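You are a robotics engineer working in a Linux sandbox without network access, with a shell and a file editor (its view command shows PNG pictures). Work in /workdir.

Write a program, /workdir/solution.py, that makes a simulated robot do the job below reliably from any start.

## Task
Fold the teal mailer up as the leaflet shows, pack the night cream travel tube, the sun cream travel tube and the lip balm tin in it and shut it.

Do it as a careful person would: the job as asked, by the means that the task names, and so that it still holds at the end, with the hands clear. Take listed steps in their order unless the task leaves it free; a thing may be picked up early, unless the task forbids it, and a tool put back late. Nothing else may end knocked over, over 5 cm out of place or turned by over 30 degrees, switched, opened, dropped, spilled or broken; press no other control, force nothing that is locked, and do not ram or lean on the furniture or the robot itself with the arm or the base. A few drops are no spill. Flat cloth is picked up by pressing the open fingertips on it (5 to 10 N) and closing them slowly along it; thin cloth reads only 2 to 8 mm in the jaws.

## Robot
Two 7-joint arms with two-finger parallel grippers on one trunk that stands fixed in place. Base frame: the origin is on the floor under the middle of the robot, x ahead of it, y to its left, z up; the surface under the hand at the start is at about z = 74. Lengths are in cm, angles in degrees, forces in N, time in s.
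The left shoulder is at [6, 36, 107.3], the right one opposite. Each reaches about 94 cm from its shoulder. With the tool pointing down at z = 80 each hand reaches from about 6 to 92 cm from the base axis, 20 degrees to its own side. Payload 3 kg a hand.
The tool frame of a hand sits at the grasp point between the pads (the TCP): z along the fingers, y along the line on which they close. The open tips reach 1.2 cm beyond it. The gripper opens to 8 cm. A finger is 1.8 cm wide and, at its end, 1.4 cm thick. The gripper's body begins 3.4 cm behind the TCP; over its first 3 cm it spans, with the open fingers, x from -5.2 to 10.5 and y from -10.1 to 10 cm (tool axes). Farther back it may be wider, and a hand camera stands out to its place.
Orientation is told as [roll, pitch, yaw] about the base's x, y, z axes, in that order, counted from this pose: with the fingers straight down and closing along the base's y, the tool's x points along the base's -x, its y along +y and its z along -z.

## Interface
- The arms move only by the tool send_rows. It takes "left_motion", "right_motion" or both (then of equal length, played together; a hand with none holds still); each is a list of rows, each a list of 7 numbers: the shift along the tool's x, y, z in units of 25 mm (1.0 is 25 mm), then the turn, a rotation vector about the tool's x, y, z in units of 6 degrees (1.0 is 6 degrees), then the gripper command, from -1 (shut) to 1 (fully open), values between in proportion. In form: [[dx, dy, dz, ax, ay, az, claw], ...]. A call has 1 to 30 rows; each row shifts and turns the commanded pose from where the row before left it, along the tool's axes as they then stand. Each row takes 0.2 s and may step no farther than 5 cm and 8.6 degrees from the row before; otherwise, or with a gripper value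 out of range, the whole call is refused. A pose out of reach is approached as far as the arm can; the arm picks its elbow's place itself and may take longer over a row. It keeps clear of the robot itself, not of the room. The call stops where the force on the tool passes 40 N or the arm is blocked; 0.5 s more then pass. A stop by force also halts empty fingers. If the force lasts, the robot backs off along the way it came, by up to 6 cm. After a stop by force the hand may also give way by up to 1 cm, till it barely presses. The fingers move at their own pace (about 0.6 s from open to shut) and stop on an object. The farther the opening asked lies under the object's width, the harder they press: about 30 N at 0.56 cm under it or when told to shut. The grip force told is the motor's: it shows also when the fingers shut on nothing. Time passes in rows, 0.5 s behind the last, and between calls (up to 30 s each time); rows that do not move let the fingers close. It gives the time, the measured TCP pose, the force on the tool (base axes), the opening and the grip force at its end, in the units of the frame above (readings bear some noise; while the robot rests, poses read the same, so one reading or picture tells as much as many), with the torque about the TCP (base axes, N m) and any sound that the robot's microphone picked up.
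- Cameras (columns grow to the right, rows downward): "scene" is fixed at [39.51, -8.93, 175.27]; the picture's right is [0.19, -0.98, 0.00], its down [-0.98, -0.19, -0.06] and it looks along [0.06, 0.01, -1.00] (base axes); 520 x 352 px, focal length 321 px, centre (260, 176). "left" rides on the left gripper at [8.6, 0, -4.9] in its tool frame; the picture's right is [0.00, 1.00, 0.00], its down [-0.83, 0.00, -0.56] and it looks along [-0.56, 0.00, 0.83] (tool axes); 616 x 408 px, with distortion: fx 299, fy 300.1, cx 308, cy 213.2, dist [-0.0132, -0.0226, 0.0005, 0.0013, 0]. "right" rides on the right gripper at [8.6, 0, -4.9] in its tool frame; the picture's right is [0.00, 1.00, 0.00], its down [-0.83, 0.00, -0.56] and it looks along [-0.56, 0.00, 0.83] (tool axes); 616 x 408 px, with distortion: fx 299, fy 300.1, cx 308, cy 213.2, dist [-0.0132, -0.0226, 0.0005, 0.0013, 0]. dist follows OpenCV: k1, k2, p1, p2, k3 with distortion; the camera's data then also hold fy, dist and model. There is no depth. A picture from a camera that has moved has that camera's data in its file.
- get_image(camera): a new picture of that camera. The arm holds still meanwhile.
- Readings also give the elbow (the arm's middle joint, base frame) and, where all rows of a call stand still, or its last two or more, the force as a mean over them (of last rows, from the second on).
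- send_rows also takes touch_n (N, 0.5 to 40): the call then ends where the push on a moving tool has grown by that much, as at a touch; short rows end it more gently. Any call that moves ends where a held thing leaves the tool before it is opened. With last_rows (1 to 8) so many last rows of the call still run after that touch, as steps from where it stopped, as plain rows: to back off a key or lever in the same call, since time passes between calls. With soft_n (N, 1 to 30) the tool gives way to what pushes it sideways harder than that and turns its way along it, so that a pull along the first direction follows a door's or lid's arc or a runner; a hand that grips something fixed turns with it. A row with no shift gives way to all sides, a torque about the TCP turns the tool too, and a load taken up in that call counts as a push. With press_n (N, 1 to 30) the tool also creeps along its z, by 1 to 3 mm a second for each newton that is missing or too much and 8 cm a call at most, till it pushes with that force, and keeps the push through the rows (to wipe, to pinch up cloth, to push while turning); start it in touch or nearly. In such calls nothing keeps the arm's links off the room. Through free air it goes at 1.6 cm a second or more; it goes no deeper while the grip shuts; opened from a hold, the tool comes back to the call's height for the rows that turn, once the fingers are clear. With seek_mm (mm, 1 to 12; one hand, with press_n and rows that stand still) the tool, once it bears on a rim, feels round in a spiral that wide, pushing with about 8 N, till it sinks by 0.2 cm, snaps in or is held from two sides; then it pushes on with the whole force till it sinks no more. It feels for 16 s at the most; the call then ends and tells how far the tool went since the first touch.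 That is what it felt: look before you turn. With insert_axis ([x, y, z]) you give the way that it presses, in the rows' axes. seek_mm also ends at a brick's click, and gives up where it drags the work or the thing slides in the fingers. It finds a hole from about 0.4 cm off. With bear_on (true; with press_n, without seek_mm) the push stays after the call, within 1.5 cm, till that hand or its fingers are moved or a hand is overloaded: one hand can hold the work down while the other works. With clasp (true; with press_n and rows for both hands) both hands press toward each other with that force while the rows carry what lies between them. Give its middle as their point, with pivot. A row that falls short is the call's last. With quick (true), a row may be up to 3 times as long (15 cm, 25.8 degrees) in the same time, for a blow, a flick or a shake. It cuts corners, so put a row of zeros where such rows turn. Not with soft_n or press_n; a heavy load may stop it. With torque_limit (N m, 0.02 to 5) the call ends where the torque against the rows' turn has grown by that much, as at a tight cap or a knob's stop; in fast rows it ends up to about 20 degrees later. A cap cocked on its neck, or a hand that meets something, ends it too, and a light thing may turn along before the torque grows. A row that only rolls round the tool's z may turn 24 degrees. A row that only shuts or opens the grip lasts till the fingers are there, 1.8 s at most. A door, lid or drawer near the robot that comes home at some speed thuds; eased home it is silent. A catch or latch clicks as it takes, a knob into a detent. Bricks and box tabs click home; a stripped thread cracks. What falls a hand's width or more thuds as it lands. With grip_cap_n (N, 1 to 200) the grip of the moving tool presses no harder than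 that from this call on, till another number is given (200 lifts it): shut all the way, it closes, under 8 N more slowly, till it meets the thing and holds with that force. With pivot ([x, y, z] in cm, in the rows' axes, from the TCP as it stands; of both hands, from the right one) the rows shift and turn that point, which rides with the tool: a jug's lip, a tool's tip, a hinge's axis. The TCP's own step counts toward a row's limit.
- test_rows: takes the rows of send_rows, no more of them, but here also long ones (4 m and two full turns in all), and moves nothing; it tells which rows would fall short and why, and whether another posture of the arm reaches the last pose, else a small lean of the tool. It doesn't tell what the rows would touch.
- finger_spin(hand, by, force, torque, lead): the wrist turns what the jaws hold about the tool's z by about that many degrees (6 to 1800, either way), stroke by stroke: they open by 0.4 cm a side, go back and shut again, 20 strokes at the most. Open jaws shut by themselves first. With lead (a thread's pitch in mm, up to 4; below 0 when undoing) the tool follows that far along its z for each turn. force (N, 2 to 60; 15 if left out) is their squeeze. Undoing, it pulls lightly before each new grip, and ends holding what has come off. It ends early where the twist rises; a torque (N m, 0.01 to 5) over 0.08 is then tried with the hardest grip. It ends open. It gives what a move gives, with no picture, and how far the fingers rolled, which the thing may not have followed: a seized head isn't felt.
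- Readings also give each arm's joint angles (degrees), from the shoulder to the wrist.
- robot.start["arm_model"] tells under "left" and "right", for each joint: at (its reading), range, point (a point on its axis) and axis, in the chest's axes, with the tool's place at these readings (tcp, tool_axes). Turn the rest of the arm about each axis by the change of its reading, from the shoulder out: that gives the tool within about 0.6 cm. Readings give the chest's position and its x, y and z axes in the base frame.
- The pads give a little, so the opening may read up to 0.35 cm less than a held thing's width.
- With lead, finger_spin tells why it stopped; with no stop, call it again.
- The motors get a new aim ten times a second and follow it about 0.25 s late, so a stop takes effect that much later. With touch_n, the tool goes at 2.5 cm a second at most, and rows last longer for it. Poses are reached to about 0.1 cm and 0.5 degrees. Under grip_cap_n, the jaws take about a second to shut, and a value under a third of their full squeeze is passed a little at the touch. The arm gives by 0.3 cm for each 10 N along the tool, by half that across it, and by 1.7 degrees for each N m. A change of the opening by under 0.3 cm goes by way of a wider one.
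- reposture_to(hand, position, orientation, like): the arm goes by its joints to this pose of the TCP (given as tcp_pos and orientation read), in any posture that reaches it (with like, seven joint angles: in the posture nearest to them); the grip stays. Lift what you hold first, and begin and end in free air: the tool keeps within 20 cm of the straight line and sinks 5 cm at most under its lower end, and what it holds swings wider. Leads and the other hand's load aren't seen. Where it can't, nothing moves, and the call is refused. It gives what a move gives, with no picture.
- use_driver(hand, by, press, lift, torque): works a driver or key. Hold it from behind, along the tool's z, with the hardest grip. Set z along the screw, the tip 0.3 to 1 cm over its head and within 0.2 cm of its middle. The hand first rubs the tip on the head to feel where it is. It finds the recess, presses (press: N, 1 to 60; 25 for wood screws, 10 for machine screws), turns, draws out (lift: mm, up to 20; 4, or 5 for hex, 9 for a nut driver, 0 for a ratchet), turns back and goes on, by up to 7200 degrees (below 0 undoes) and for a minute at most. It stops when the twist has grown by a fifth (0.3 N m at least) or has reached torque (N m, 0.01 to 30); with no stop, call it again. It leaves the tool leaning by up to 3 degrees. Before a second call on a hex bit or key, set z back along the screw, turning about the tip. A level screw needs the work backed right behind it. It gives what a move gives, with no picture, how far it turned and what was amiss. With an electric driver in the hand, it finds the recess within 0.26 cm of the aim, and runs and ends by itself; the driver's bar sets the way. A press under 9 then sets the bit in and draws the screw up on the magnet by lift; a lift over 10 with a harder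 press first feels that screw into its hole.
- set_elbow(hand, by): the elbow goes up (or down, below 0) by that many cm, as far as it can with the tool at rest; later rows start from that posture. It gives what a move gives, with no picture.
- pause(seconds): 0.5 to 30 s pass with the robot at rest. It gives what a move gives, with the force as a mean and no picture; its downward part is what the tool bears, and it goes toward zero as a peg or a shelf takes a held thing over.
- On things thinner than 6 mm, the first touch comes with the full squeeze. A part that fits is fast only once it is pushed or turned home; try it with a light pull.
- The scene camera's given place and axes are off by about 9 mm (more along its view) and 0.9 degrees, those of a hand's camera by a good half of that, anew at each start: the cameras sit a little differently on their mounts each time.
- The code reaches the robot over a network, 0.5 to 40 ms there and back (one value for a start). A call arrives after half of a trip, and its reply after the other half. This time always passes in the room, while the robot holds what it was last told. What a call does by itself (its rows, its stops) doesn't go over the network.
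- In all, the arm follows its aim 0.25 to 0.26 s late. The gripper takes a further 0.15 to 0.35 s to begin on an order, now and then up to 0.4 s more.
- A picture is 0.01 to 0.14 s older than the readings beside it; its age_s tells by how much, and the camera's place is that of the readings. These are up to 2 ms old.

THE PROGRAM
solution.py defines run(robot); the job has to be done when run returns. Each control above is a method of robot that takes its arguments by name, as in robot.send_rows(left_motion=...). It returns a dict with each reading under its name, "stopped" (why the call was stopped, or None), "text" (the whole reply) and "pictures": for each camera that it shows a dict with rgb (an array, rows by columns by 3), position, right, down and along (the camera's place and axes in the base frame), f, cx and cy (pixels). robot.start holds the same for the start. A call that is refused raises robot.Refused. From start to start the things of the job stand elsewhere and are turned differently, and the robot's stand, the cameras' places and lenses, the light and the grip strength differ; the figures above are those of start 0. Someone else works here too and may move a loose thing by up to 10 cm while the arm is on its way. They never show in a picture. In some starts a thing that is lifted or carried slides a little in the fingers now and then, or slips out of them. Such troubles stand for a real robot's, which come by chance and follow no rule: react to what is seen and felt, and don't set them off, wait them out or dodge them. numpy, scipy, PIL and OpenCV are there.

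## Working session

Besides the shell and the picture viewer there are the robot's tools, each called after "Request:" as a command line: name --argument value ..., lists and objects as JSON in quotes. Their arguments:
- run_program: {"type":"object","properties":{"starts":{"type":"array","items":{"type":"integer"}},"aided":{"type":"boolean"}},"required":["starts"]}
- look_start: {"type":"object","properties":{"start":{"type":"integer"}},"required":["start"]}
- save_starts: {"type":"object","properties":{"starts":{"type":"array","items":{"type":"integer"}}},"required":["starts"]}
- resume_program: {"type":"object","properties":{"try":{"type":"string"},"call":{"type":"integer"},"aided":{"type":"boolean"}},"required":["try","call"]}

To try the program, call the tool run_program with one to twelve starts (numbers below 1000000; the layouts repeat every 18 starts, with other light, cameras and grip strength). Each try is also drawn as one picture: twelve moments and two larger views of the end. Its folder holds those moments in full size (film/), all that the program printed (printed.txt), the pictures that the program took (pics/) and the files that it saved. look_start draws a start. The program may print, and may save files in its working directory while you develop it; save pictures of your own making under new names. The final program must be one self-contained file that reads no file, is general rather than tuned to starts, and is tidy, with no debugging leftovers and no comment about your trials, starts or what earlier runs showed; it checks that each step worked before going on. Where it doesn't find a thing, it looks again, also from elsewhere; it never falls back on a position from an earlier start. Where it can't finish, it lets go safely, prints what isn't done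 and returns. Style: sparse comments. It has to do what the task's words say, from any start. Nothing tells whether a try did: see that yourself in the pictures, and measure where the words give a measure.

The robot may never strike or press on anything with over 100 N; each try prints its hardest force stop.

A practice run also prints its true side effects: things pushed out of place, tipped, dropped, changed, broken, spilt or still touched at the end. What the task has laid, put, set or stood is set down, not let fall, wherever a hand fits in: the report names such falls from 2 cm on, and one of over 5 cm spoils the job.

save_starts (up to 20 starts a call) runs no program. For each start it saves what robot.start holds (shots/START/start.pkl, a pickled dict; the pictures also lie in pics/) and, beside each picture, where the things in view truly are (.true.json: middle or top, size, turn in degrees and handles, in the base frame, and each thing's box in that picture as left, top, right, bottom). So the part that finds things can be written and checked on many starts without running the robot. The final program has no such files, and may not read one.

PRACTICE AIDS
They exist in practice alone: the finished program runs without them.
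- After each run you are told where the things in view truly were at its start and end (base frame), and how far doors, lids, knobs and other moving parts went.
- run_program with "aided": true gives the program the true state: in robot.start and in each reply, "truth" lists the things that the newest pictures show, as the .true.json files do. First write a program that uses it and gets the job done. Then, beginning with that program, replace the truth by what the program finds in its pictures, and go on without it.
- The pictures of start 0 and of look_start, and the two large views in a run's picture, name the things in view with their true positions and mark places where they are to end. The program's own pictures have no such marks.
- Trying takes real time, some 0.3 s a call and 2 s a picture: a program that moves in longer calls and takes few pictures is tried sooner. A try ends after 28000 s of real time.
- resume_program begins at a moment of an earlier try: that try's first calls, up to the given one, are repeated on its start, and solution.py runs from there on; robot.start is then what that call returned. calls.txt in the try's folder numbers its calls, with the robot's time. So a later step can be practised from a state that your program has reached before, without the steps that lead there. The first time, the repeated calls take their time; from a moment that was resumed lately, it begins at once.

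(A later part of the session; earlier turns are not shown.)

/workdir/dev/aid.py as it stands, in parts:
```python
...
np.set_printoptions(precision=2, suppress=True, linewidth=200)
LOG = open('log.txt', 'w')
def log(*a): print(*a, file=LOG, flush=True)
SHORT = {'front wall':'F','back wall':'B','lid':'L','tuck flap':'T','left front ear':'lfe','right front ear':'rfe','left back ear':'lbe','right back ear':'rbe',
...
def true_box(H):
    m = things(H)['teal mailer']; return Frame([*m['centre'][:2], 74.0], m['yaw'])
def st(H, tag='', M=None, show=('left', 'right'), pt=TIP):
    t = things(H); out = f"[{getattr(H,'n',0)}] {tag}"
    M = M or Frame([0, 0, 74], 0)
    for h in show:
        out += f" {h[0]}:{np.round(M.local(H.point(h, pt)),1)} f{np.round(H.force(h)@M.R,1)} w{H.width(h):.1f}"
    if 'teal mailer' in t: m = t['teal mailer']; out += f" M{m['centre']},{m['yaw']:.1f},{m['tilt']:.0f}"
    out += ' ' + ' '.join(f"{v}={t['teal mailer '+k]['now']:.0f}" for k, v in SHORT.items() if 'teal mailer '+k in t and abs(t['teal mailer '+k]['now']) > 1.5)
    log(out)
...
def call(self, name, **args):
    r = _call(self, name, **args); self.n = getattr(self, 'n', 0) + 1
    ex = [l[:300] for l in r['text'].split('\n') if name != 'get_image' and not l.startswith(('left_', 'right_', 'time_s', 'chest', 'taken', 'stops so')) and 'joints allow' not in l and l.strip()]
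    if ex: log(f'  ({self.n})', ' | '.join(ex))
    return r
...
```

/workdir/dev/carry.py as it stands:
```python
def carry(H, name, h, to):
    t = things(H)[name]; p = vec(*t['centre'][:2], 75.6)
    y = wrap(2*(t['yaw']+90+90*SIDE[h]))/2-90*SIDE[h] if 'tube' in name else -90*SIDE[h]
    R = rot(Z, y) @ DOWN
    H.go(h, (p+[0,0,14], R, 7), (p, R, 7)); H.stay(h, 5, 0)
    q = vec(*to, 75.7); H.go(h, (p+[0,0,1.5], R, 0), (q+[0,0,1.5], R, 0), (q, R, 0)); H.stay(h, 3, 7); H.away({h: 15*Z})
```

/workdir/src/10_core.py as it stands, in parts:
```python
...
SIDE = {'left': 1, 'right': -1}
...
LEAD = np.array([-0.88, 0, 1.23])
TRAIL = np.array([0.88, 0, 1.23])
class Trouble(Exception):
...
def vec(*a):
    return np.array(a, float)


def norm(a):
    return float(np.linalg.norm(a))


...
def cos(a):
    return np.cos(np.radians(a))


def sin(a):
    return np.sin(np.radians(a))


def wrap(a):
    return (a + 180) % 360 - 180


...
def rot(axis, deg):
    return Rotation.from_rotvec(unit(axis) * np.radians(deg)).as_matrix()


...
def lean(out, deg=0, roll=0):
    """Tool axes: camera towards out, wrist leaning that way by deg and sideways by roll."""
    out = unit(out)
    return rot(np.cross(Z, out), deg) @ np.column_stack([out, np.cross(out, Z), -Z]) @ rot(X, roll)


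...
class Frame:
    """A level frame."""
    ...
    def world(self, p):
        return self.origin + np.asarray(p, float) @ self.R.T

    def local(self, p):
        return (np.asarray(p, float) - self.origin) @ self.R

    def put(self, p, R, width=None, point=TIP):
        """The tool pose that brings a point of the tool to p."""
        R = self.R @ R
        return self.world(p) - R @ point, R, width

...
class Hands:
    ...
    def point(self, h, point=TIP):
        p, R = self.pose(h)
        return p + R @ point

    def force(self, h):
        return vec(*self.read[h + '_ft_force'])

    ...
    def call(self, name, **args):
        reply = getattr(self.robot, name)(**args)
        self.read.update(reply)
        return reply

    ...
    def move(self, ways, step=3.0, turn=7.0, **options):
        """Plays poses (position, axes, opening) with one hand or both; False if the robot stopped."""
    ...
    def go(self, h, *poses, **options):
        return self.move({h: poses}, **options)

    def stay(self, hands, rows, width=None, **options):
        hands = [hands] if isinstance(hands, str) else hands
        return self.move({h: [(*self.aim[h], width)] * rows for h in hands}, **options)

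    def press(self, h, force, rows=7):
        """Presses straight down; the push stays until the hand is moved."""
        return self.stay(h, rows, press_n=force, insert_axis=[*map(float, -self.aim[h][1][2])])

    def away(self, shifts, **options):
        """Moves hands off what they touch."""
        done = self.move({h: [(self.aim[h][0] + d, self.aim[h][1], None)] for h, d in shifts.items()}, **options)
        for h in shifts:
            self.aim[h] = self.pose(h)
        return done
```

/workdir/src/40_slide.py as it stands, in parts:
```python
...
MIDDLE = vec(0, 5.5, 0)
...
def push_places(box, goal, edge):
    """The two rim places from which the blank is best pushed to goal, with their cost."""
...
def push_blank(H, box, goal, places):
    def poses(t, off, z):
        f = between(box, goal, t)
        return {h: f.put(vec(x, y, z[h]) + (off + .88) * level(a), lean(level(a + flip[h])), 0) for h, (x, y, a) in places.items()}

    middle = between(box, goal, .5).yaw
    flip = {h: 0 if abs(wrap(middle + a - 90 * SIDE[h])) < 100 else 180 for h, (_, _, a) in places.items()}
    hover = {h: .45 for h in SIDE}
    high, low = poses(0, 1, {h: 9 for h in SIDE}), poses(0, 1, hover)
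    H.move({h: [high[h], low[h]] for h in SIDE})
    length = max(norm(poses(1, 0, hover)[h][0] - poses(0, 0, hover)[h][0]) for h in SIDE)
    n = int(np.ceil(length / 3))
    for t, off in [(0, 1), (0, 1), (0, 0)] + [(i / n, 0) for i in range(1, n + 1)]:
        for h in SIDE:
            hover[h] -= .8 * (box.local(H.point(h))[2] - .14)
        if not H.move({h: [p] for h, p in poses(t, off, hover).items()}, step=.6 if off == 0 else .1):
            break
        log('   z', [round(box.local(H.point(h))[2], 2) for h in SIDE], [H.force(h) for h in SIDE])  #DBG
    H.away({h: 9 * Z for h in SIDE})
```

```bash
cd /workdir; dev/l 170 | sed 's/np.float64//g; s/array//g' | head -60
```

```text
/workdir/runs/029_start1/
at [56.3 -0.6 74. ] -65.0
plan 8.784307914782012 30 {'left': (-10.9, 20.4, 111), 'right': (14.2, 8.4, 0)} [48.85 -4.51 74.  ] -35.0
   z [(0.17), (0.1)] [([ 0. , -0.2, -0.4]), ([ 0.2,  0.4, -0.3])]
   z [(0.06), (0.11)] [([-0.4,  0. ,  0.4]), ([-0.5, -0.7,  0.5])]
   z [(0.22), (0.13)] [([-0.3,  0.4, -0.4]), ([-0.5,  0.5,  0.3])]
   z [(0.19), (0.12)] [([ 0.1,  0. , -0.8]), ([-0.4, -0.4,  0.2])]
   z [(0.15), (0.16)] [([ 0.7,  0.6, -0.4]), ([ 0. , -0.3, -0.4])]
   z [(0.11), (0.2)] [([-0.6, -0.2,  0. ]), ([-0.7,  0.2, -0.3])]
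   z [(0.17), (0.09)] [([-0.1, -0.8, -0.1]), ([-0.4, -0.1,  0.1])]
   z [(0.13), (0.15)] [([ 0.3, -0.1, -0.5]), ([ 0.6, -0.3,  0. ])]
   z [(0.19), (0.19)] [([0. , 0.1, 0.8]), ([ 0.6,  0.4, -0.5])]
   z [(0.08), (0.14)] [([-0.5,  0.5, -0.3]), ([ 0.8, -0.6,  0.7])]
at [48.  -4.7 74. ] -38.0
plan -5.241600943982004 45 {'left': (-4.5, 27, 90), 'right': (18.3, -5.17, -87)} [52.27 -5.7  74.  ] 7.0
   z [(0.05), (0.09)] [([ 1.4, -0.4, -0.3]), ([-0.1,  0.6, -0.3])]
   z [(0.17), (0.1)] [([0.1, 0. , 0.1]), ([ 0. , -0.2, -0.3])]
   z [(0.2), (0.17)] [([-0.1, -0.6, -0.6]), ([0.4, 0.2, 0.1])]
   z [(0.05), (0.19)] [([0.1, 0. , 0. ]), ([-0.4, -0.3,  0.2])]
   z [(0.17), (0.06)] [([-0.3,  0.9,  0.4]), ([-0.1,  0.2, -0.1])]
   z [(0.18), (0.05)] [([0.3, 0.6, 0.4]), ([0. , 0.7, 0.5])]
   z [(0.09), (0.12)] [([1.6, 0.1, 0. ]), ([ 0.2,  0.4, -1. ])]
   z [(0.14), (0.17)] [([ 0.2, -0.6,  0. ]), ([ 0.4,  0.4, -0.3])]
   z [(0.21), (0.16)] [([0.5, 0.2, 0.5]), ([ 0.2,  0.6, -0.1])]
at [52.2 -5.8 74. ] 7.0
plan -14.497359054421258 60 {'left': (7.7, 24.4, 0), 'right': (-14.2, -8.4, 180)} [56.93 -2.24 74.  ] 67.0
   z [(0.3), (0.21)] [([0.8, 0.3, 1. ]), ([0.3, 0. , 0.8])]
   z [(0.17), (0.19)] [([-1. ,  0.9,  1. ]), ([-1. ,  0.3,  0.9])]
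   z [(0.11), (0.09)] [([ 0.3,  0.5, -0.1]), ([ 0. , -0.4, -0.2])]
   z [(0.16), (0.1)] [([-0.1, -1.2, -0.2]), ([0.1, 0.3, 0.2])]
   z [(0.3), (0.2)] [([0. , 0.9, 3. ]), ([ 0.3, -0.4, -0.9])]
   z [(0.27), (0.17)] [([ 2.1, -0.3,  6.8]), ([ 1.1, -0.7, -0.6])]
   z [(0.28), (0.2)] [([ 2.5, -0.2, 10.2]), ([ 0.2,  0.4, -0.6])]
   z [(0.28), (0.07)] [([ 2. ,  2. , 14.4]), ([ 0.3, -0.4, -0.1])]
   z [(0.27), (0.18)] [([ 3.8,  3.4, 13.4]), ([-0.3, -0.4, -0.2])]
   z [(-0.28), (0.15)] [([1.1, 0.4, 5.6]), ([ 0. , -0.5, -0.7])]
at [57.9 -1.5 74. ] 66.0
plan -6.026664036947871 60 {'left': (12.7, 17.8, 0), 'right': (-14.2, -8.4, 180)} [57.5  0.  74. ] 90.0
   z [(0.12), (0.15)] [([-0.8, -0.1,  0.9]), ([-0.6,  0.7, -0.4])]
   z [(0.13), (0.15)] [([ 0.7, -0.3, -0.2]), ([-0.3, -0.3,  0.3])]
   z [(0.16), (0.12)] [([0.1, 1.5, 0.5]), ([ 0.3, -0.1, -0.2])]
   z [(0.15), (0.15)] [([-0.1, -0.8,  0.3]), ([-0.3,  0. ,  0.7])]
   z [(0.11), (0.22)] [([-0.5,  0.1,  0.1]), ([-0.5,  0.3, -0.8])]
   z [(0.2), (0.15)] [([ 0. , -0.5,  0.4]), ([-0.2,  0.3, -0.2])]
at [58.1  0.  74. ] 90.0
at [58.1  0.  74. ] 90.0
plan -15.093985786564865 60 {'left': (18.3, 5.17, 87), 'right': (-18.3, -5.17, 267)} [54.95 -4.76 74.  ] 30.0
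   z [(0.26), (0.16)] [([ 0.7, -0.6, -0.9]), ([ 0.3, -0.6,  0.3])]
   z [(0.15), (0.15)] [([ 1.8, -0.5,  0. ]), ([-0.2,  0.7,  0. ])]
   z [(0.15), (0.2)] [([-0.6, -0.2, -0.7]), ([-0.9,  1.4,  0.6])]
   z [(0.17), (0.07)] [([-0.8, -0.8,  0.4]), ([-0.5, -0.3,  0. ])]
   z [(0.07), (0.23)] [([0.7, 0.2, 0. ]), ([1.1, 0.4, 0. ])]
   z [(0.19), (0.09)] [([-0.1,  0.3,  0.1]), ([-0.3, -0.7,  0.4])]
   z [(0.31), (0.12)] [([-1.1,  0.5,  3.6]), ([-0.5, -0.9,  0.1])]
   z [(0.28), (0.2)] [([-3.1,  1.2,  9.9]), ([-0.8,  0.2, -0.6])]
   z [(0.28), (0.21)] [([-3.9,  2.1, 10.1]), ([0.6, 0.1, 0.1])]
   z [(0.3), (0.08)] [([-2.2,  3.5, 11.6]), ([-0.5,  0.5,  0.5])]
   z [(0.27), (0.17)] [([-1.5,  3.1, 13.9]), ([-0.4,  0.3,  0.3])]
at [55.7 -3.8 74. ] 31.0
plan -4.9478214301541605 45 {'left': (4.5, 27, 90), 'right': (-18.3, -5.17, 267)} [51.29 -4.76 74.  ] -14.0
```

```bash
cd /workdir
cat > src/50_walls.py <<'E'


def hold(H, h, box, p, R, width, force, point=TRAIL, up=10):
    """Presses the card to the table."""
    p = vec(*p)
    H.go(h, box.put(p + up * Z, R, width, point), box.put(p + .35 * Z, R, width, point))
    H.press(h, force)


def arc(box, out, hinge, angles, radii, leans, along=0, width=None):
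    """Poses of a finger that pushes a flap up from behind."""
    angles, radii, leans = np.broadcast_arrays(angles, radii, leans)
    return [box.put(out * (hinge + r * cos(a) + .15 * sin(a)) + np.cross(Z, out) * along + Z * (.15 + r * sin(a) - .15 * cos(a)),
                    lean(out, tilt), width, LEAD) for a, r, tilt in zip(angles, radii, leans)]


def fold_front(H, box):
    hold(H, 'left', box, (0, 1.3, .3), lean(Y, 33), 8, 16)
    R = lean(-Y, 35)
    H.go('right', *[box.put(p, R, 4, LEAD) for p in ((0, -13.5, 8), (0, -13.5, -1.8), (0, -10.2, -1.8))])
    st(H, 'under', box)  #DBG
    angles = np.arange(-20, 144, 6.)
    way = arc(box, -Y, 5.65, angles, np.interp(angles, [0, 140], [4.6, 4.4]), np.interp(angles, [0, 40, 140], [35, 45, 42]))
    for i in range(0, len(way), 4):  #DBG
        H.go('right', *way[i:i + 4]); st(H, 'arc', box)  #DBG
    H.go('right', *way[:14:-2], box.put((0, -12, 7), R, 4, LEAD))
    H.away({'left': 12 * Z})


def pinch_front(H, h, box, x, R=None, depth=2.2):
    R = lean(-SIDE[h] * X) if R is None else R
    H.go(h, box.put((x, -6.7, 10), R, 5), box.put((x, -6.7, 5.6 - depth), R, 5))
    H.go(h, box.put((x, -5.65, 5.6 - depth), R, 3), step=.5)
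    H.stay(h, 4, 0)


def turn_by_front(H, h, box, goal, turn):
    pinch_front(H, h, box, 0, depth=3)
    st(H, 'pinched', box)  #DBG
    grip = box.local(H.aim[h][0]), box.R.T @ H.aim[h][1]
    frames = [Frame(box.origin + (goal.origin - box.origin) * t, box.yaw + turn * t) for t in np.linspace(0, 1, 31)]
    H.go(h, *[f.put(grip[0] + .25 * Z, grip[1], 0, 0 * Z) for f in frames], goal.put(*grip, 0, 0 * Z))
    st(H, 'turned', goal)  #DBG
    H.stay(h, 3, 5)
    H.away({h: 12 * Z})
E
cat > dev/t.py <<'E'
def look(H):
    H.move({h: [(vec(48,42*s,100), lean([0,s,0]), None)] for h,s in SIDE.items()}); H.call('get_image', camera='scene'); st(H,'look',show=())
    return true_box(H)
def run(robot):
    H = Hands(robot); box=look(H)
    fold_front(H,box); box=look(H)
    turn_by_front(H,'right',box,Frame([54,2,74],135),-135); box=look(H)
E
dev/b
```

```text
(no output)
```

Request:
resume_program --try "029_start1" --call 89 --aided true

```text
start 1: the program ran to its end; ended at 205 s after 25 calls; force stops 7, the hardest at 55 N; side effects: none; picture: runs/030_start1/film.png
truly, at the start (base frame, cm): teal mailer middle [56.3, -0.6, 74.1], turned -65.0 degrees; night cream travel tube middle [54.1, 43.3, 74.8], turned -71.0 degrees; teal mailer inside top [56.7, -0.5, 74.3], turned -65.0 degrees; sun cream travel tube middle [52.2, -22.8, 74.8], turned -128.0 degrees; lip balm tin middle [74.7, -15.5, 74.9], turned -20.0 degrees; teal mailer right inner wall middle [64.1, -17.1, 74.1], turned to 0.0 degrees (shut 90.0, open 0.0); teal mailer right front ear middle [53.8, -14.6, 74.1], turned to -0.0 degrees (shut 90.0, open 0.0); teal mailer left inner wall middle [48.5, 15.8, 74.1], turned to 0.0 degrees (shut 90.0, open 0.0); teal mailer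 right wall top middle [62.8, -14.4, 74.1], turned to 0.0 degrees (shut 90.0, open 0.0); teal mailer right outer wall middle [61.5, -11.6, 74.1], turned to -0.0 degrees (shut 90.0, open 0.0); teal mailer left wall top middle [49.8, 13.1, 74.1], turned to 0.0 degrees (shut 90.0, open 0.0); teal mailer left outer wall middle [51.1, 10.3, 74.1], turned to -0.0 degrees (shut 90.0, open 0.0); teal mailer left back ear middle [58.9, 13.3, 74.1], turned to 0.0 degrees (shut 90.0, open 0.0); teal mailer right back ear middle [68.7, -7.4, 74.1], turned to 0.0 degrees (shut 90.0, open 0.0); teal mailer left front ear middle [43.9, 6.2, 74.1], turned to -0.0 degrees (shut 90.0, open 0.0); teal mailer front wall middle [48.8, -4.2, 74.1], turned to 0.0 degrees (shut 90.0, open 0.0)
truly, at the end (base frame, cm): teal mailer middle [43.0, 3.0, 74.1], turned -5.0 degrees; night cream travel tube middle [54.1, 43.3, 74.8], turned -71.0 degrees; teal mailer inside top [43.0, 3.4, 74.3], turned -5.0 degrees; sun cream travel tube middle [55.0, -41.9, 74.8], turned -129.0 degrees; lip balm tin middle [70.0, -40.0, 74.9], turned -20.0 degrees; teal mailer tuck flap middle [45.3, 27.4, 74.2], turned to -0.0 degrees (shut 90.0, open 0.0); teal mailer lid middle [44.5, 19.5, 74.2], turned to 0.0 degrees (shut 90.0, open 0.0); teal mailer right lid wing middle [54.7, 18.7, 74.2], turned to 0.3 degrees (shut 90.0, open 0.0); teal mailer left lid wing middle [34.4, 20.6, 74.2], turned to 0.1 degrees (shut 90.0, open 0.0); teal mailer back wall middle [43.8, 11.3, 74.2], turned to 0.0 degrees (shut 90.0, open 0.0); teal mailer right back ear middle [55.2, 10.1, 74.2], turned to 0.0 degrees (shut 90.0, open 0.0); teal mailer left back ear middle [32.3, 12.3, 74.2], turned to 0.0 degrees (shut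 90.0, open 0.0); teal mailer right front ear middle [53.6, -6.3, 74.2], turned to 0.2 degrees (shut 90.0, open 0.0)
truly, parts that move: teal mailer right inner wall turns from 90 (shut) to 0 (open) degrees: 0 at the start, -0.2 to 0.1 on the way, -0.1 at the end; teal mailer right front ear turns from 90 (shut) to 0 (open) degrees: -0 at the start, -0 to 0.2 on the way, 0.2 at the end; teal mailer left inner wall turns from 90 (shut) to 0 (open) degrees: 0 at the start, 0 to 0 on the way, 0 at the end; teal mailer right wall top turns from 90 (shut) to 0 (open) degrees: 0 at the start, -0.1 to 0 on the way, 0 at the end; teal mailer right outer wall turns from 90 (shut) to 0 (open) degrees: -0 at the start, -0.1 to 0.1 on the way, 0 at the end; teal mailer left wall top turns from 90 (shut) to 0 (open) degrees: 0 at the start, 0 to 0 on the way, 0 at the end; teal mailer left outer wall turns from 90 (shut) to 0 (open) degrees: -0 at the start, -0.4 to 0.1 on the way, -0.1 at the end; teal mailer left back ear turns from 90 (shut) to 0 (open) degrees: 0 at the start, 0 to 0 on the way, 0 at the end
```

```bash
cd /workdir; dev/l 250; dev/m f='film/*.png' 2>/dev/null; ls runs/030*/film
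```

```text
/workdir/runs/030_start1/
[2] look M[42.6, 2.9, 74.2],-6.0,0 
  (5) stopped in row 17 (right hand): the force on the tool passed its limit at 40 N (the readings are from after the stop); the commanded pose is now the measured one
[5] under l:[0.2 0.5 0.8] f[1.1 0.2 0. ] w8.0 r:[  0.3 -14.2   0.5] f[-1.3 -0.   2.2] w4.0 M[42.7, 3.0, 74.2],-6.0,0 
  (6) stopped in row 2 (right hand): the force on the tool passed its limit at 55 N (the readings are from after the stop); the commanded pose is now the measured one
[6] arc l:[0.2 0.6 0.8] f[-0.9 -0.2  0.2] w8.0 r:[  0.4 -14.2   0.5] f[ 0.4 -0.6  0.8] w4.2 M[42.8, 3.0, 74.2],-6.0,0 
  (7) stopped in row 2 (right hand): the force on the tool passed its limit at 40 N (the readings are from after the stop); the commanded pose is now the measured one
[7] arc l:[0.2 0.6 0.8] f[ 0.  -0.2  1.7] w8.0 r:[  0.3 -13.3   0.5] f[-0.5  0.7  0.5] w4.2 M[42.8, 3.0, 74.2],-6.0,0 
[8] arc l:[0.2 0.6 0.8] f[-0.2  0.3  0.8] w8.0 r:[ 0.  -9.6  2.6] f[-0.8 -0.9  0.2] w4.0 M[42.8, 3.0, 74.2],-6.0,0 
[9] arc l:[0.2 0.6 0.8] f[ 0.1 -0.9  1.3] w8.0 r:[ 0.1 -7.9  3.8] f[-0.4  0.6  0.1] w4.0 M[42.8, 3.0, 74.1],-6.0,0 
[10] arc l:[0.2 0.6 0.8] f[-0.   0.1 -0.4] w8.0 r:[ 0.1 -6.1  4. ] f[0.7 0.9 0.3] w4.0 M[42.9, 3.0, 74.2],-6.0,0 
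[11] arc l:[0.2 0.6 0.8] f[-0.2 -0.   0.4] w8.0 r:[ 0.  -4.3  3.5] f[-0.6 -0.4 -0.1] w4.0 M[42.9, 3.0, 74.2],-6.0,0 
[12] arc l:[0.2 0.6 0.8] f[-0.3 -0.1  1. ] w8.0 r:[-0.  -2.9  2.3] f[ 0.3 -0.2  0.5] w4.0 M[42.9, 3.0, 74.2],-5.0,0 
[16] look M[43.0, 3.0, 74.1],-5.0,0 
[19] pinched l:[ 1.6 39.2 24.6] f[-0.5 -0.1 -0.8] w8.0 r:[ 0.1 -5.6  2.6] f[ 0.7 -0.1  0.1] w0.0 M[43.0, 3.0, 74.1],-5.0,0 
[21] turned l:[ 32.5 -24.   24.6] f[-0.8 -0.   0.8] w8.0 r:[-0.  -5.6  2.5] f[-0.1  0.1  0.3] w0.0 M[43.0, 3.0, 74.1],-5.0,0 
[25] look M[43.0, 3.0, 74.1],-5.0,0 
00_24s.png
01_36s.png
02_54s.png
03_68s.png
04_84s.png
05_94s.png
06_112s.png
07_128s.png
08_154s.png
09_173s.png
10_205s.png
11_205s.png
```

```bash
cd /workdir; tail -1 runs/029*/calls.txt; cat > dev/l <<'E'
#!/bin/bash
d=$(ls -dt /workdir/runs/*/ | head -1); echo $d last call: $(tail -1 $d/calls.txt); cat $d/log.txt | sed 's/np.float64//g; s/array//g; s/the force on the tool passed its limit/FORCE/; s/ (the readings are from after the stop); the commanded pose is now the measured one//; s/  */ /g; s/\[ /[/g' | cut -c1-${1:-330}
E
python3 - <<'E'
s=open('/workdir/dev/aid.py').read()
s=s.replace("self.n = getattr(self, 'n', 0) + 1","self.n = getattr(self, 'n', N0) + 1").replace("getattr(H,'n',0)","getattr(H,'n',N0)").replace("LOG = open","N0 = 0\nLOG = open")
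open('/workdir/dev/aid.py','w').write(s)
E
echo "N0=101" >> dev/t.py; dev/b
```

```text
101 166.5 s send_rows
```

Request:
resume_program --try "029_start1" --call 101 --aided true

```text
start 1: the program ran to its end; ended at 222 s after 25 calls; force stops 3, the hardest at 40 N; side effects: none; picture: runs/031_start1/film.png
truly, at the start (base frame, cm): teal mailer middle [56.3, -0.6, 74.1], turned -65.0 degrees; night cream travel tube middle [54.1, 43.3, 74.8], turned -71.0 degrees; teal mailer inside top [56.7, -0.5, 74.3], turned -65.0 degrees; sun cream travel tube middle [52.2, -22.8, 74.8], turned -128.0 degrees; lip balm tin middle [74.7, -15.5, 74.9], turned -20.0 degrees; teal mailer right inner wall middle [64.1, -17.1, 74.1], turned to 0.0 degrees (shut 90.0, open 0.0); teal mailer right front ear middle [53.8, -14.6, 74.1], turned to -0.0 degrees (shut 90.0, open 0.0); teal mailer left inner wall middle [48.5, 15.8, 74.1], turned to 0.0 degrees (shut 90.0, open 0.0); teal mailer right wall top middle [62.8, -14.4, 74.1], turned to 0.0 degrees (shut 90.0, open 0.0); teal mailer right outer wall middle [61.5, -11.6, 74.1], turned to -0.0 degrees (shut 90.0, open 0.0); teal mailer left wall top middle [49.8, 13.1, 74.1], turned to 0.0 degrees (shut 90.0, open 0.0); teal mailer left outer wall middle [51.1, 10.3, 74.1], turned to -0.0 degrees (shut 90.0, open 0.0); teal mailer left back ear middle [58.9, 13.3, 74.1], turned to 0.0 degrees (shut 90.0, open 0.0); teal mailer right back ear middle [68.7, -7.4, 74.1], turned to 0.0 degrees (shut 90.0, open 0.0); teal mailer left front ear middle [43.9, 6.2, 74.1], turned to -0.0 degrees (shut 90.0, open 0.0); teal mailer front wall middle [48.8, -4.2, 74.1], turned to 0.0 degrees (shut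 90.0, open 0.0)
truly, at the end (base frame, cm): teal mailer middle [42.8, 3.0, 74.2], turned -6.0 degrees; night cream travel tube middle [54.1, 43.3, 74.8], turned -71.0 degrees; teal mailer inside top [42.8, 3.4, 74.3], turned -6.0 degrees; sun cream travel tube middle [55.0, -41.9, 74.8], turned -129.0 degrees; lip balm tin middle [70.0, -40.0, 74.9], turned -20.0 degrees; teal mailer tuck flap middle [45.2, 27.4, 74.2], turned to -0.0 degrees (shut 90.0, open 0.0); teal mailer lid middle [44.4, 19.6, 74.2], turned to 0.0 degrees (shut 90.0, open 0.0); teal mailer right lid wing middle [54.6, 18.6, 74.2], turned to 0.3 degrees (shut 90.0, open 0.0); teal mailer left lid wing middle [34.3, 20.7, 74.2], turned to 0.1 degrees (shut 90.0, open 0.0); teal mailer back wall middle [43.6, 11.4, 74.2], turned to 0.0 degrees (shut 90.0, open 0.0); teal mailer right back ear middle [55.0, 10.1, 74.2], turned to 0.0 degrees (shut 90.0, open 0.0); teal mailer left back ear middle [32.2, 12.4, 74.2], turned to 0.0 degrees (shut 90.0, open 0.0); teal mailer right front ear middle [53.4, -6.4, 74.2], turned to 0.2 degrees (shut 90.0, open 0.0)
truly, parts that move: teal mailer right inner wall turns from 90 (shut) to 0 (open) degrees: 0 at the start, -0.1 to 0 on the way, -0.1 at the end; teal mailer right front ear turns from 90 (shut) to 0 (open) degrees: -0 at the start, -0 to 0.2 on the way, 0.2 at the end; teal mailer left inner wall turns from 90 (shut) to 0 (open) degrees: 0 at the start, 0 to 0 on the way, 0 at the end; teal mailer right wall top turns from 90 (shut) to 0 (open) degrees: 0 at the start, 0 to 0 on the way, -0 at the end; teal mailer right outer wall turns from 90 (shut) to 0 (open) degrees: -0 at the start, -0 to -0 on the way, 0 at the end; teal mailer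 left wall top turns from 90 (shut) to 0 (open) degrees: 0 at the start, 0 to 0 on the way, 0 at the end; teal mailer left outer wall turns from 90 (shut) to 0 (open) degrees: -0 at the start, -0 to -0 on the way, 0 at the end; teal mailer left back ear turns from 90 (shut) to 0 (open) degrees: 0 at the start, 0 to 0 on the way, 0 at the end
```

```bash
cd /workdir; dev/l 250; dev/m c=scene
```

```text
/workdir/runs/031_start1/ last call: 126 221.8 s get_image
[103] look M[42.6, 2.9, 74.2],-6.0,0 
 (106) stopped in row 17 (right hand): FORCE at 40 N
[106] under l:[-0. 0.6 0.8] f[-0.4 -0.6 2.8] w8.0 r:[-0.1 -14.2 0.5] f[-0.6 -1.7 1.6] w4.0 M[42.7, 3.0, 74.2],-6.0,0 
 (107) stopped in row 2 (right hand): FORCE at 40 N
[107] arc l:[-0. 0.7 0.8] f[1.1 -0.4 0.5] w8.0 r:[-0. -14. 0.5] f[0.2 -1.6 0.2] w4.0 M[42.8, 3.0, 74.2],-6.0,0 
 (108) stopped in row 3 (right hand): FORCE at 40 N
[108] arc l:[-0. 0.7 0.8] f[0.3 -0.9 2. ] w8.0 r:[0.1 -13.3 0.5] f[-0.6 -0.4 -0.2] w4.3 M[42.8, 3.0, 74.2],-6.0,0 
[109] arc l:[-0. 0.7 0.8] f[0.2 0.4 2.3] w8.0 r:[-0.1 -9.6 2.8] f[0.3 -0.2 -0.9] w4.0 M[42.8, 3.0, 74.2],-6.0,0 
[110] arc l:[-0. 0.7 0.8] f[-0.1 -0.9 0.7] w8.0 r:[0.1 -7.9 3.7] f[-0.5 0.8 -0.1] w4.0 M[42.8, 3.0, 74.2],-6.0,0 
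[111] arc l:[-0. 0.7 0.8] f[0.2 -0.1 0.8] w8.0 r:[0.1 -6.2 4. ] f[0.2 -0.7 0.2] w4.0 M[42.8, 3.0, 74.2],-6.0,0 
[112] arc l:[-0. 0.7 0.8] f[-0. 0.1 2.4] w8.0 r:[0.1 -4.4 3.5] f[0.4 -0.5 -0.3] w4.0 M[42.8, 3.0, 74.2],-6.0,0 
[113] arc l:[-0. 0.7 0.8] f[-0.9 -0.3 0.8] w8.0 r:[0.1 -3. 2.5] f[-0. 0.1 0.9] w4.0 M[42.8, 3.0, 74.2],-6.0,0 
[117] look M[42.8, 3.0, 74.2],-6.0,0 
[120] pinched l:[1.2 39.2 24.7] f[0.6 -0.2 0.2] w8.0 r:[0. -5.6 2.6] f[-0. 0.3 0.1] w0.0 M[42.8, 3.0, 74.2],-6.0,0 
[122] turned l:[32.4 -24. 24.7] f[-0.4 0.1 -1.2] w8.0 r:[-0.1 -5.8 2.5] f[0.6 0.4 -0.1] w0.0 M[42.8, 3.0, 74.2],-6.0,0 
[126] look M[42.8, 3.0, 74.2],-6.0,0 
```

View /workdir/pics/m.png

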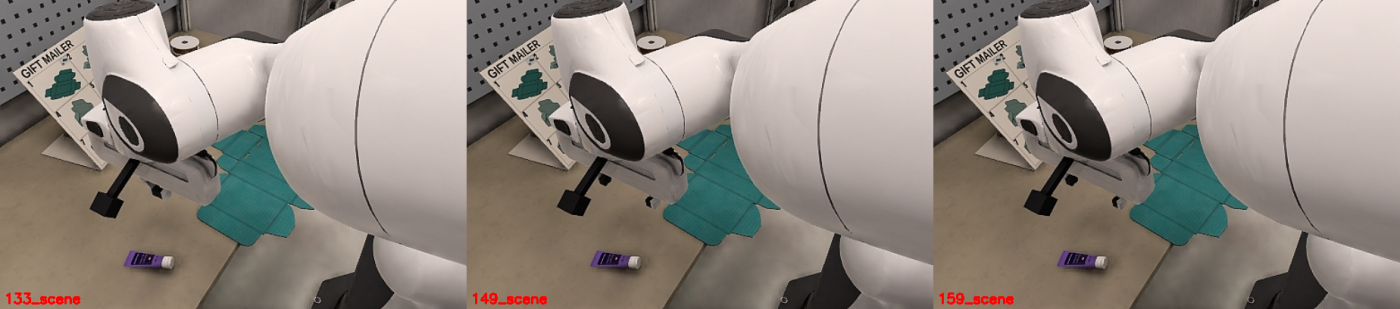

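```bash
cd /workdir
python3 - <<'E'
s=open('/workdir/src/40_slide.py').read()
a=s.index("    hover = {h: .45")
s=s[:a]+'''    hover = {h: .4 for h in SIDE}
    high, low = poses(0, 1, {h: 9 for h in SIDE}), poses(0, 1, hover)
    H.move({h: [high[h], low[h]] for h in SIDE})
    length = max(norm(poses(1, 0, hover)[h][0] - poses(0, 0, hover)[h][0]) for h in SIDE)
    n = int(np.ceil(length / 3))
    for i, (t, off) in enumerate([(0, 1), (0, 1), (0, 0)] + [(i / n, 0) for i in range(1, n + 1)]):
        heights = {h: box.local(H.point(h))[2] for h in SIDE}
        if any(heights[h] > .22 and H.force(h)[2] > 2.5 for h in SIDE):
            break
        for h in SIDE:
            hover[h] -= (.9 if i == 0 else .4) * (heights[h] - .08 - .02 * max(H.force(h)[2] - 1, 0))
        if not H.move({h: [p] for h, p in poses(t, off, hover).items()}, step=.6 if off == 0 else .08):
            break
    log('   pushed to', t)  #DBG
    H.away({h: 9 * Z for h in SIDE})


def place_blank(H, find, goal, edge):
    """Pushes the flat blank to goal, stroke by stroke."""
    for _ in range(12):
        box = find()
        turn = wrap(goal.yaw - box.yaw)
        miss = edge.R.T @ (goal.world(MIDDLE) - box.world(MIDDLE))
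        log('blank at', box.origin, box.yaw)  #DBG
        if abs(turn) < 4 and abs(miss[0]) < .7 and abs(miss[1]) < 2:
            return box
        plans = []
        for most in (60, 45, 30, 15, 0):
            part = np.clip(turn, -most, most) if miss[0] > -5 or most <= 15 else None
            if part is not None:
                to = Frame(goal.world(MIDDLE) - rot(Z, box.yaw + part) @ MIDDLE, box.yaw + part)
                cost, places = push_places(box, to, edge)
                plans.append((cost + .6 * abs(turn - part), to, places))
        cost, to, places = min(plans, key=lambda p: p[0])
        if places is None:
            break
        push_blank(H, box, to, places)
    raise Trouble('the blank could not be brought to the table edge')
'''
open('/workdir/src/40_slide.py','w').write(s)
E
cat dev/carry.py > dev/common.py; cat >> dev/common.py <<'E'
def look(H, cam='right'):
    H.move({h: [(vec(50,26*s,104), lean([0,s,0],0), None)] for h,s in SIDE.items()}); H.call('get_image', camera=cam); st(H,'look',show=())
    return true_box(H)
EDGE=Frame([40.2,0,74],0)
E
sed -i 's#dev/aid.py#dev/aid.py dev/common.py#' dev/b
cat > dev/t.py <<'E'
def run(robot):
    H = Hands(robot); look(H)
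    carry(H,'sun cream travel tube','right',(52,-42)); carry(H,'lip balm tin','right',(68,-42))
    box=place_blank(H,lambda:true_box(H),Frame([46.7,0,74],-90),EDGE)
    fold_front(H,box); box=look(H)
    turn_by_front(H,'right',box,Frame([54,2,74],135),-135); box=look(H)
E
dev/b
```

```text
(no output)
```

Request:
run_program --starts '[1]' --aided true

```text
start 1: the program ran to its end; ended at 102 s after 52 calls; force stops 0; side effects: none; picture: runs/032_start1/film.png
truly, at the start (base frame, cm): teal mailer middle [56.3, -0.6, 74.1], turned -65.0 degrees; night cream travel tube middle [54.1, 43.3, 74.8], turned -71.0 degrees; teal mailer inside top [56.7, -0.5, 74.3], turned -65.0 degrees; sun cream travel tube middle [52.2, -22.8, 74.8], turned -128.0 degrees; lip balm tin middle [74.7, -15.5, 74.9], turned -20.0 degrees; teal mailer right inner wall middle [64.1, -17.1, 74.1], turned to 0.0 degrees (shut 90.0, open 0.0); teal mailer right front ear middle [53.8, -14.6, 74.1], turned to -0.0 degrees (shut 90.0, open 0.0); teal mailer left inner wall middle [48.5, 15.8, 74.1], turned to 0.0 degrees (shut 90.0, open 0.0); teal mailer right wall top middle [62.8, -14.4, 74.1], turned to 0.0 degrees (shut 90.0, open 0.0); teal mailer right outer wall middle [61.5, -11.6, 74.1], turned to -0.0 degrees (shut 90.0, open 0.0); teal mailer left wall top middle [49.8, 13.1, 74.1], turned to 0.0 degrees (shut 90.0, open 0.0); teal mailer left outer wall middle [51.1, 10.3, 74.1], turned to -0.0 degrees (shut 90.0, open 0.0); teal mailer left back ear middle [58.9, 13.3, 74.1], turned to 0.0 degrees (shut 90.0, open 0.0); teal mailer right back ear middle [68.7, -7.4, 74.1], turned to 0.0 degrees (shut 90.0, open 0.0); teal mailer left front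 ear middle [43.9, 6.2, 74.1], turned to -0.0 degrees (shut 90.0, open 0.0); teal mailer front wall middle [48.8, -4.2, 74.1], turned to 0.0 degrees (shut 90.0, open 0.0)
truly, at the end (base frame, cm): teal mailer middle [54.0, 2.0, 74.2], turned 135.0 degrees; night cream travel tube middle [54.1, 43.3, 74.8], turned -71.0 degrees; teal mailer inside top [53.7, 1.7, 74.3], turned 135.0 degrees; sun cream travel tube middle [51.9, -41.9, 74.8], turned -128.0 degrees; lip balm tin middle [67.9, -41.9, 74.9], turned -20.0 degrees; teal mailer right front ear middle [50.6, 14.7, 76.6], turned to -0.8 degrees (shut 90.0, open 0.0); teal mailer left lid wing middle [49.2, -17.1, 74.2], turned to 0.4 degrees (shut 90.0, open 0.0); teal mailer right inner wall middle [41.1, 14.9, 74.2], turned to 0.0 degrees (shut 90.0, open 0.0); teal mailer right wall top middle [43.3, 12.7, 74.2], turned to -0.0 degrees (shut 90.0, open 0.0); teal mailer left back ear middle [56.2, -12.0, 74.2], turned to 0.4 degrees (shut 90.0, open 0.0); teal mailer right outer wall middle [45.4, 10.5, 74.2], turned to 0.1 degrees (shut 90.0, open 0.0); teal mailer front wall middle [58.6, 6.6, 76.7], turned to 70.0 degrees (shut 90.0, open 0.0); teal mailer tuck flap middle [36.5, -15.3, 74.2], turned to 0.0 degrees (shut 90.0, open 0.0); teal mailer lid middle [42.1, -9.8, 74.2], turned to -0.0 degrees (shut 90.0, open 0.0); teal mailer back wall middle [48.0, -4.0, 74.2], turned to 0.0 degrees (shut 90.0, open 0.0); teal mailer left inner wall middle [66.8, -11.0, 74.2], turned to -0.0 degrees (shut 90.0, open 0.0)
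truly, parts that move: teal mailer right inner wall turns from 90 (shut) to 0 (open) degrees: 0 at the start, 0 to 0 on the way, 0 at the end; teal mailer right front ear turns from 90 (shut) to 0 (open) degrees: -0 at the start, -5 to -0 on the way, -0.8 at the end; teal mailer left inner wall turns from 90 (shut) to 0 (open) degrees: 0 at the start, 0 to 0 on the way, -0 at the end; teal mailer right wall top turns from 90 (shut) to 0 (open) degrees: 0 at the start, -0.1 to 0 on the way, -0 at the end; teal mailer right outer wall turns from 90 (shut) to 0 (open) degrees: -0 at the start, -0 to 0.3 on the way, 0.1 at the end; teal mailer left wall top turns from 90 (shut) to 0 (open) degrees: 0 at the start, 0 to 0 on the way, 0 at the end; teal mailer left outer wall turns from 90 (shut) to 0 (open) degrees: -0 at the start, -0 to 0.4 on the way, 0.4 at the end; teal mailer left back ear turns from 90 (shut) to 0 (open) degrees: 0 at the start, 0 to 0.4 on the way, 0.4 at the end
```

```bash
cd /workdir; dev/l 250; dev/m c=right
```

```text
/workdir/runs/032_start1/ last call: 52 102.2 s get_image
[2] look M[56.3, -0.6, 74.1],-65.0,0 
blank at [56.3 -0.7 74. ] -64.0
 pushed to 1.0
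blank at [46.6 -0.9 74. ] -79.0
 pushed to 1.0
blank at [46.6 0.2 74. ] -91.0
[32] under l:[0. 0.6 0.8] f[-2. -4.7 15.9] w8.0 r:[0.1 -10.9 -2.5] f[-0.5 -0.6 -0.4] w4.0 M[46.7, 0.2, 74.1],-91.0,0 
[33] arc l:[0. 0.6 0.8] f[-1.4 -3.4 15.3] w8.0 r:[0.1 -10.9 -0.9] f[-0.3 -0.4 -1.8] w4.0 M[46.7, 0.2, 74.1],-91.0,0 F=8
[34] arc l:[0.1 0.7 0.8] f[-1. -0.9 15.7] w8.0 r:[0. -10.6 0.9] f[1.3 -2.3 -3.8] w4.0 M[46.8, 0.2, 74.2],-91.0,1 F=22
[35] arc l:[0.1 0.7 0.8] f[-0.2 0.5 14.4] w8.0 r:[0. -9.4 2.4] f[-1.3 -2.4 -3.7] w4.0 M[46.8, 0.2, 74.2],-91.0,0 F=42
[36] arc l:[0.1 0.8 0.8] f[0.2 0.5 13.2] w8.0 r:[0. -7.9 3.5] f[-0.9 -4.6 -1.9] w4.0 M[46.9, 0.2, 74.1],-91.0,0 F=66
[37] arc l:[0.1 0.8 0.8] f[0.1 1.1 12.6] w8.0 r:[0. -6. 3.9] f[-0.4 -4.2 0.1] w4.0 M[46.9, 0.2, 74.1],-91.0,0 F=92
[38] arc l:[0.1 0.8 0.8] f[-0. 1.4 12.7] w8.0 r:[0. -4.3 3.5] f[-0.4 -3.5 1. ] w4.0 M[46.9, 0.2, 74.1],-91.0,0 F=116
[39] arc l:[0.1 0.8 0.8] f[0.7 1.1 12.3] w8.0 r:[-0. -3. 2.5] f[0.3 -7.1 7.9] w4.0 M[46.9, 0.2, 74.1],-91.0,0 F=138 lfe=-5 rfe=-5
[43] look M[46.9, 0.2, 74.2],-91.0,0 
[46] pinched l:[-25.7 3. 28.7] f[0.1 0.2 0.2] w8.0 r:[0. -5.5 2.6] f[0.8 -0.1 2.3] w0.3 M[47.0, 0.2, 74.2],-91.0,0 F=90
[48] turned l:[19.4 -14.3 28.7] f[0.8 0.1 0.2] w8.0 r:[-0.1 -5.6 2.6] f[0.5 0.4 4.9] w0.3 M[54.0, 2.0, 74.1],135.0,0 F=90
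[52] look M[54.0, 2.0, 74.2],135.0,0 F=70
```

View /workdir/pics/m.png

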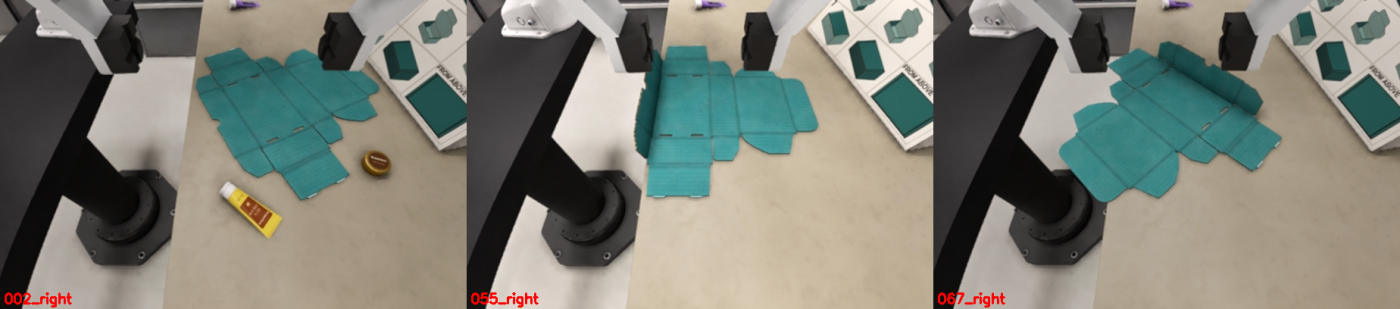

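```bash
cd /workdir
cat >> src/50_walls.py <<'E'


def fold_back(H, box):
    hold(H, 'left', box, (14.8, -1.5, .3), lean(X, 33), 3.5, 14, up=14)
    R = lean(Y, 42)
    H.go('right', *[box.put(p, R, 3, LEAD) for p in ((3.5, 30, 8), (3.5, 30, -1.8), (3.5, 25.9, -1.8))])
    st(H, 'under', box)  #DBG
    angles = np.arange(-4, 141, 4.)
    way = arc(box, Y, 5.65, angles, np.interp(angles, [0, 25, 45, 90, 125], [20.2, 19.6, 19, 17, 12]),
              np.interp(angles, [0, 20, 100, 140], [42, 52, 52, 30]), along=-3.5)
    for i in range(0, len(way), 5):  #DBG
        H.go('right', *way[i:i + 5]); st(H, 'arc', box)  #DBG
    H.go('right', *way[:14:-2], box.put((3.5, 24, 14), R, 3, LEAD))
    H.away({'left': box.R @ vec(4, 0, 12)})
E
cat > dev/t.py <<'E'
N0=52
def run(robot):
    H = Hands(robot); box=true_box(H)
    fold_back(H,box); box=look(H)
    turn_by_front(H,'right',box,Frame([53,0,74],-90),135); box=look(H); H.call('get_image',camera='left')
E
dev/b
```

```text
(no output)
```

Request:
resume_program --try "032_start1" --call 52 --aided true

```text
start 1: the program ran to its end; ended at 152 s after 25 calls; force stops 0; side effects: none; picture: runs/033_start1/film.png
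truly, at the start (base frame, cm): teal mailer middle [56.3, -0.6, 74.1], turned -65.0 degrees; night cream travel tube middle [54.1, 43.3, 74.8], turned -71.0 degrees; teal mailer inside top [56.7, -0.5, 74.3], turned -65.0 degrees; sun cream travel tube middle [52.2, -22.8, 74.8], turned -128.0 degrees; lip balm tin middle [74.7, -15.5, 74.9], turned -20.0 degrees; teal mailer right inner wall middle [64.1, -17.1, 74.1], turned to 0.0 degrees (shut 90.0, open 0.0); teal mailer right front ear middle [53.8, -14.6, 74.1], turned to -0.0 degrees (shut 90.0, open 0.0); teal mailer left inner wall middle [48.5, 15.8, 74.1], turned to 0.0 degrees (shut 90.0, open 0.0); teal mailer right wall top middle [62.8, -14.4, 74.1], turned to 0.0 degrees (shut 90.0, open 0.0); teal mailer right outer wall middle [61.5, -11.6, 74.1], turned to -0.0 degrees (shut 90.0, open 0.0); teal mailer left wall top middle [49.8, 13.1, 74.1], turned to 0.0 degrees (shut 90.0, open 0.0); teal mailer left outer wall middle [51.1, 10.3, 74.1], turned to -0.0 degrees (shut 90.0, open 0.0); teal mailer left back ear middle [58.9, 13.3, 74.1], turned to 0.0 degrees (shut 90.0, open 0.0); teal mailer right back ear middle [68.7, -7.4, 74.1], turned to 0.0 degrees (shut 90.0, open 0.0); teal mailer left front ear middle [43.9, 6.2, 74.1], turned to -0.0 degrees (shut 90.0, open 0.0); teal mailer front wall middle [48.8, -4.2, 74.1], turned to 0.0 degrees (shut 90.0, open 0.0)
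truly, at the end (base frame, cm): teal mailer middle [55.0, 0.0, 74.2], turned -90.0 degrees; night cream travel tube middle [54.1, 43.3, 74.8], turned -71.0 degrees; teal mailer inside top [55.4, 0.0, 74.3], turned -90.0 degrees; sun cream travel tube middle [51.9, -41.9, 74.8], turned -128.0 degrees; lip balm tin middle [67.9, -42.0, 74.9], turned -20.0 degrees; teal mailer right front ear middle [48.4, -11.5, 76.6], turned to -0.7 degrees (shut 90.0, open 0.0); teal mailer left front ear middle [48.4, 11.4, 76.6], turned to -0.7 degrees (shut 90.0, open 0.0); teal mailer right inner wall middle [55.0, -18.3, 74.2], turned to -0.0 degrees (shut 90.0, open 0.0); teal mailer left inner wall middle [55.0, 18.2, 74.2], turned to -0.0 degrees (shut 90.0, open 0.0); teal mailer right wall top middle [55.0, -15.2, 74.2], turned to 0.3 degrees (shut 90.0, open 0.0); teal mailer left wall top middle [55.0, 15.1, 74.2], turned to 0.0 degrees (shut 90.0, open 0.0); teal mailer right outer wall middle [55.0, -12.1, 74.2], turned to 0.0 degrees (shut 90.0, open 0.0); teal mailer left outer wall middle [55.0, 12.1, 74.2], turned to 0.1 degrees (shut 90.0, open 0.0); teal mailer left back ear middle [63.3, 11.4, 74.2], turned to 0.4 degrees (shut 90.0, open 0.0); teal mailer right back ear middle [63.2, -11.5, 74.2], turned to 0.1 degrees (shut 90.0, open 0.0); teal mailer front wall middle [48.4, 0.0, 76.7], turned to 70.0 degrees (shut 90.0, open 0.0)
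truly, parts that move: teal mailer right inner wall turns from 90 (shut) to 0 (open) degrees: 0 at the start, 0 to 0 on the way, -0 at the end; teal mailer right front ear turns from 90 (shut) to 0 (open) degrees: -0 at the start, -5.2 to 0.1 on the way, -0.7 at the end; teal mailer left inner wall turns from 90 (shut) to 0 (open) degrees: 0 at the start, 0 to 0 on the way, -0 at the end; teal mailer right wall top turns from 90 (shut) to 0 (open) degrees: 0 at the start, 0 to 0.3 on the way, 0.3 at the end; teal mailer right outer wall turns from 90 (shut) to 0 (open) degrees: -0 at the start, -0.1 to 0.5 on the way, 0 at the end; teal mailer left wall top turns from 90 (shut) to 0 (open) degrees: 0 at the start, 0 to 0 on the way, 0 at the end; teal mailer left outer wall turns from 90 (shut) to 0 (open) degrees: -0 at the start, -0 to 0.4 on the way, 0.1 at the end; teal mailer left back ear turns from 90 (shut) to 0 (open) degrees: 0 at the start, 0 to 0.4 on the way, 0.4 at the end
```

```bash
cd /workdir; dev/l 250; dev/m -3:
```

```text
/workdir/runs/033_start1/ last call: 77 152.4 s get_image
 (55) right hand out of reach, approached as far as the arm can: row 10 (row 10: the arm would meet the robot's body; short by 0.9 cm and 2.0 degrees)
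[55] under l:[14.3 -1.6 0.8] f[2.2 1.1 14.4] w3.5 r:[1.1 29.7 10. ] f[0.6 -0.8 -0.3] w3.0 M[54.0, 2.0, 74.2],135.0,0 F=70
 (56) right hand out of reach, approached as far as the arm can: row 1 (row 1: the arm would meet the robot's body; short by 2.7 cm and 1.0 degrees)
[56] arc l:[14.3 -1.6 0.8] f[2.2 0.2 13.9] w3.5 r:[1.1 29.7 10. ] f[0.7 -0.1 0.3] w3.0 M[54.0, 2.0, 74.2],135.0,0 F=70
 (57) right hand out of reach, approached as far as the arm can: row 1 (row 1: the arm would meet the robot's body; short by 2.4 cm and 5.0 degrees)
[57] arc l:[14.3 -1.6 0.8] f[2.5 -0.1 14.6] w3.5 r:[1.1 29.7 10. ] f[-0.6 0.6 1.2] w3.0 M[54.0, 2.0, 74.2],135.0,0 F=70
[58] arc l:[14.3 -1.6 0.8] f[1.6 0.5 13.1] w3.5 r:[3.5 17.7 14.1] f[0.1 0.1 -0.4] w3.0 M[54.0, 2.0, 74.2],135.0,0 F=70
[59] arc l:[14.3 -1.6 0.8] f[2.8 1.1 14.7] w3.5 r:[3.6 11.7 16.3] f[-0.1 1.1 -0.5] w3.0 M[54.0, 2.0, 74.2],135.0,0 F=70
[60] arc l:[14.3 -1.6 0.8] f[1.6 0.7 14.6] w3.5 r:[3.3 5.7 16.2] f[-0.6 0.1 -0.8] w3.0 M[54.0, 2.0, 74.2],135.0,0 F=70
[61] arc l:[14.3 -1.6 0.8] f[1.9 1.3 13.4] w3.5 r:[3.5 1.1 12.4] f[-0.5 0.5 0.7] w3.0 M[54.0, 2.0, 74.2],135.0,0 F=70
[62] arc l:[14.3 -1.6 0.8] f[1.4 0.3 14.3] w3.5 r:[3.6 -1.5 8.8] f[0.4 -0.1 -0.6] w3.0 M[54.0, 2.0, 74.2],135.0,0 F=70
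[63] arc l:[14.3 -1.6 0.8] f[1.8 0. 13.3] w3.5 r:[3.4 -2.6 7.6] f[-0.1 -0.4 -0.5] w3.0 M[54.0, 2.0, 74.2],135.0,0 F=70
[67] look M[54.0, 2.0, 74.2],135.0,0 F=70
[70] pinched l:[19.7 -14.2 28.8] f[-0.3 -0.4 -0.1] w3.5 r:[0. -5.7 2.8] f[0.2 -0.1 3.5] w0.2 M[54.0, 2.1, 74.1],135.0,0 F=90
[72] turned l:[-25.9 -2.9 28.8] f[0.5 0.1 -1.2] w3.5 r:[-0. -5.6 2.8] f[-0. -1.6 5.5] w0.2 M[53.0, 0.0, 74.1],-90.0,0 F=90
[76] look M[55.0, 0.0, 74.2],-90.0,0 F=70
```

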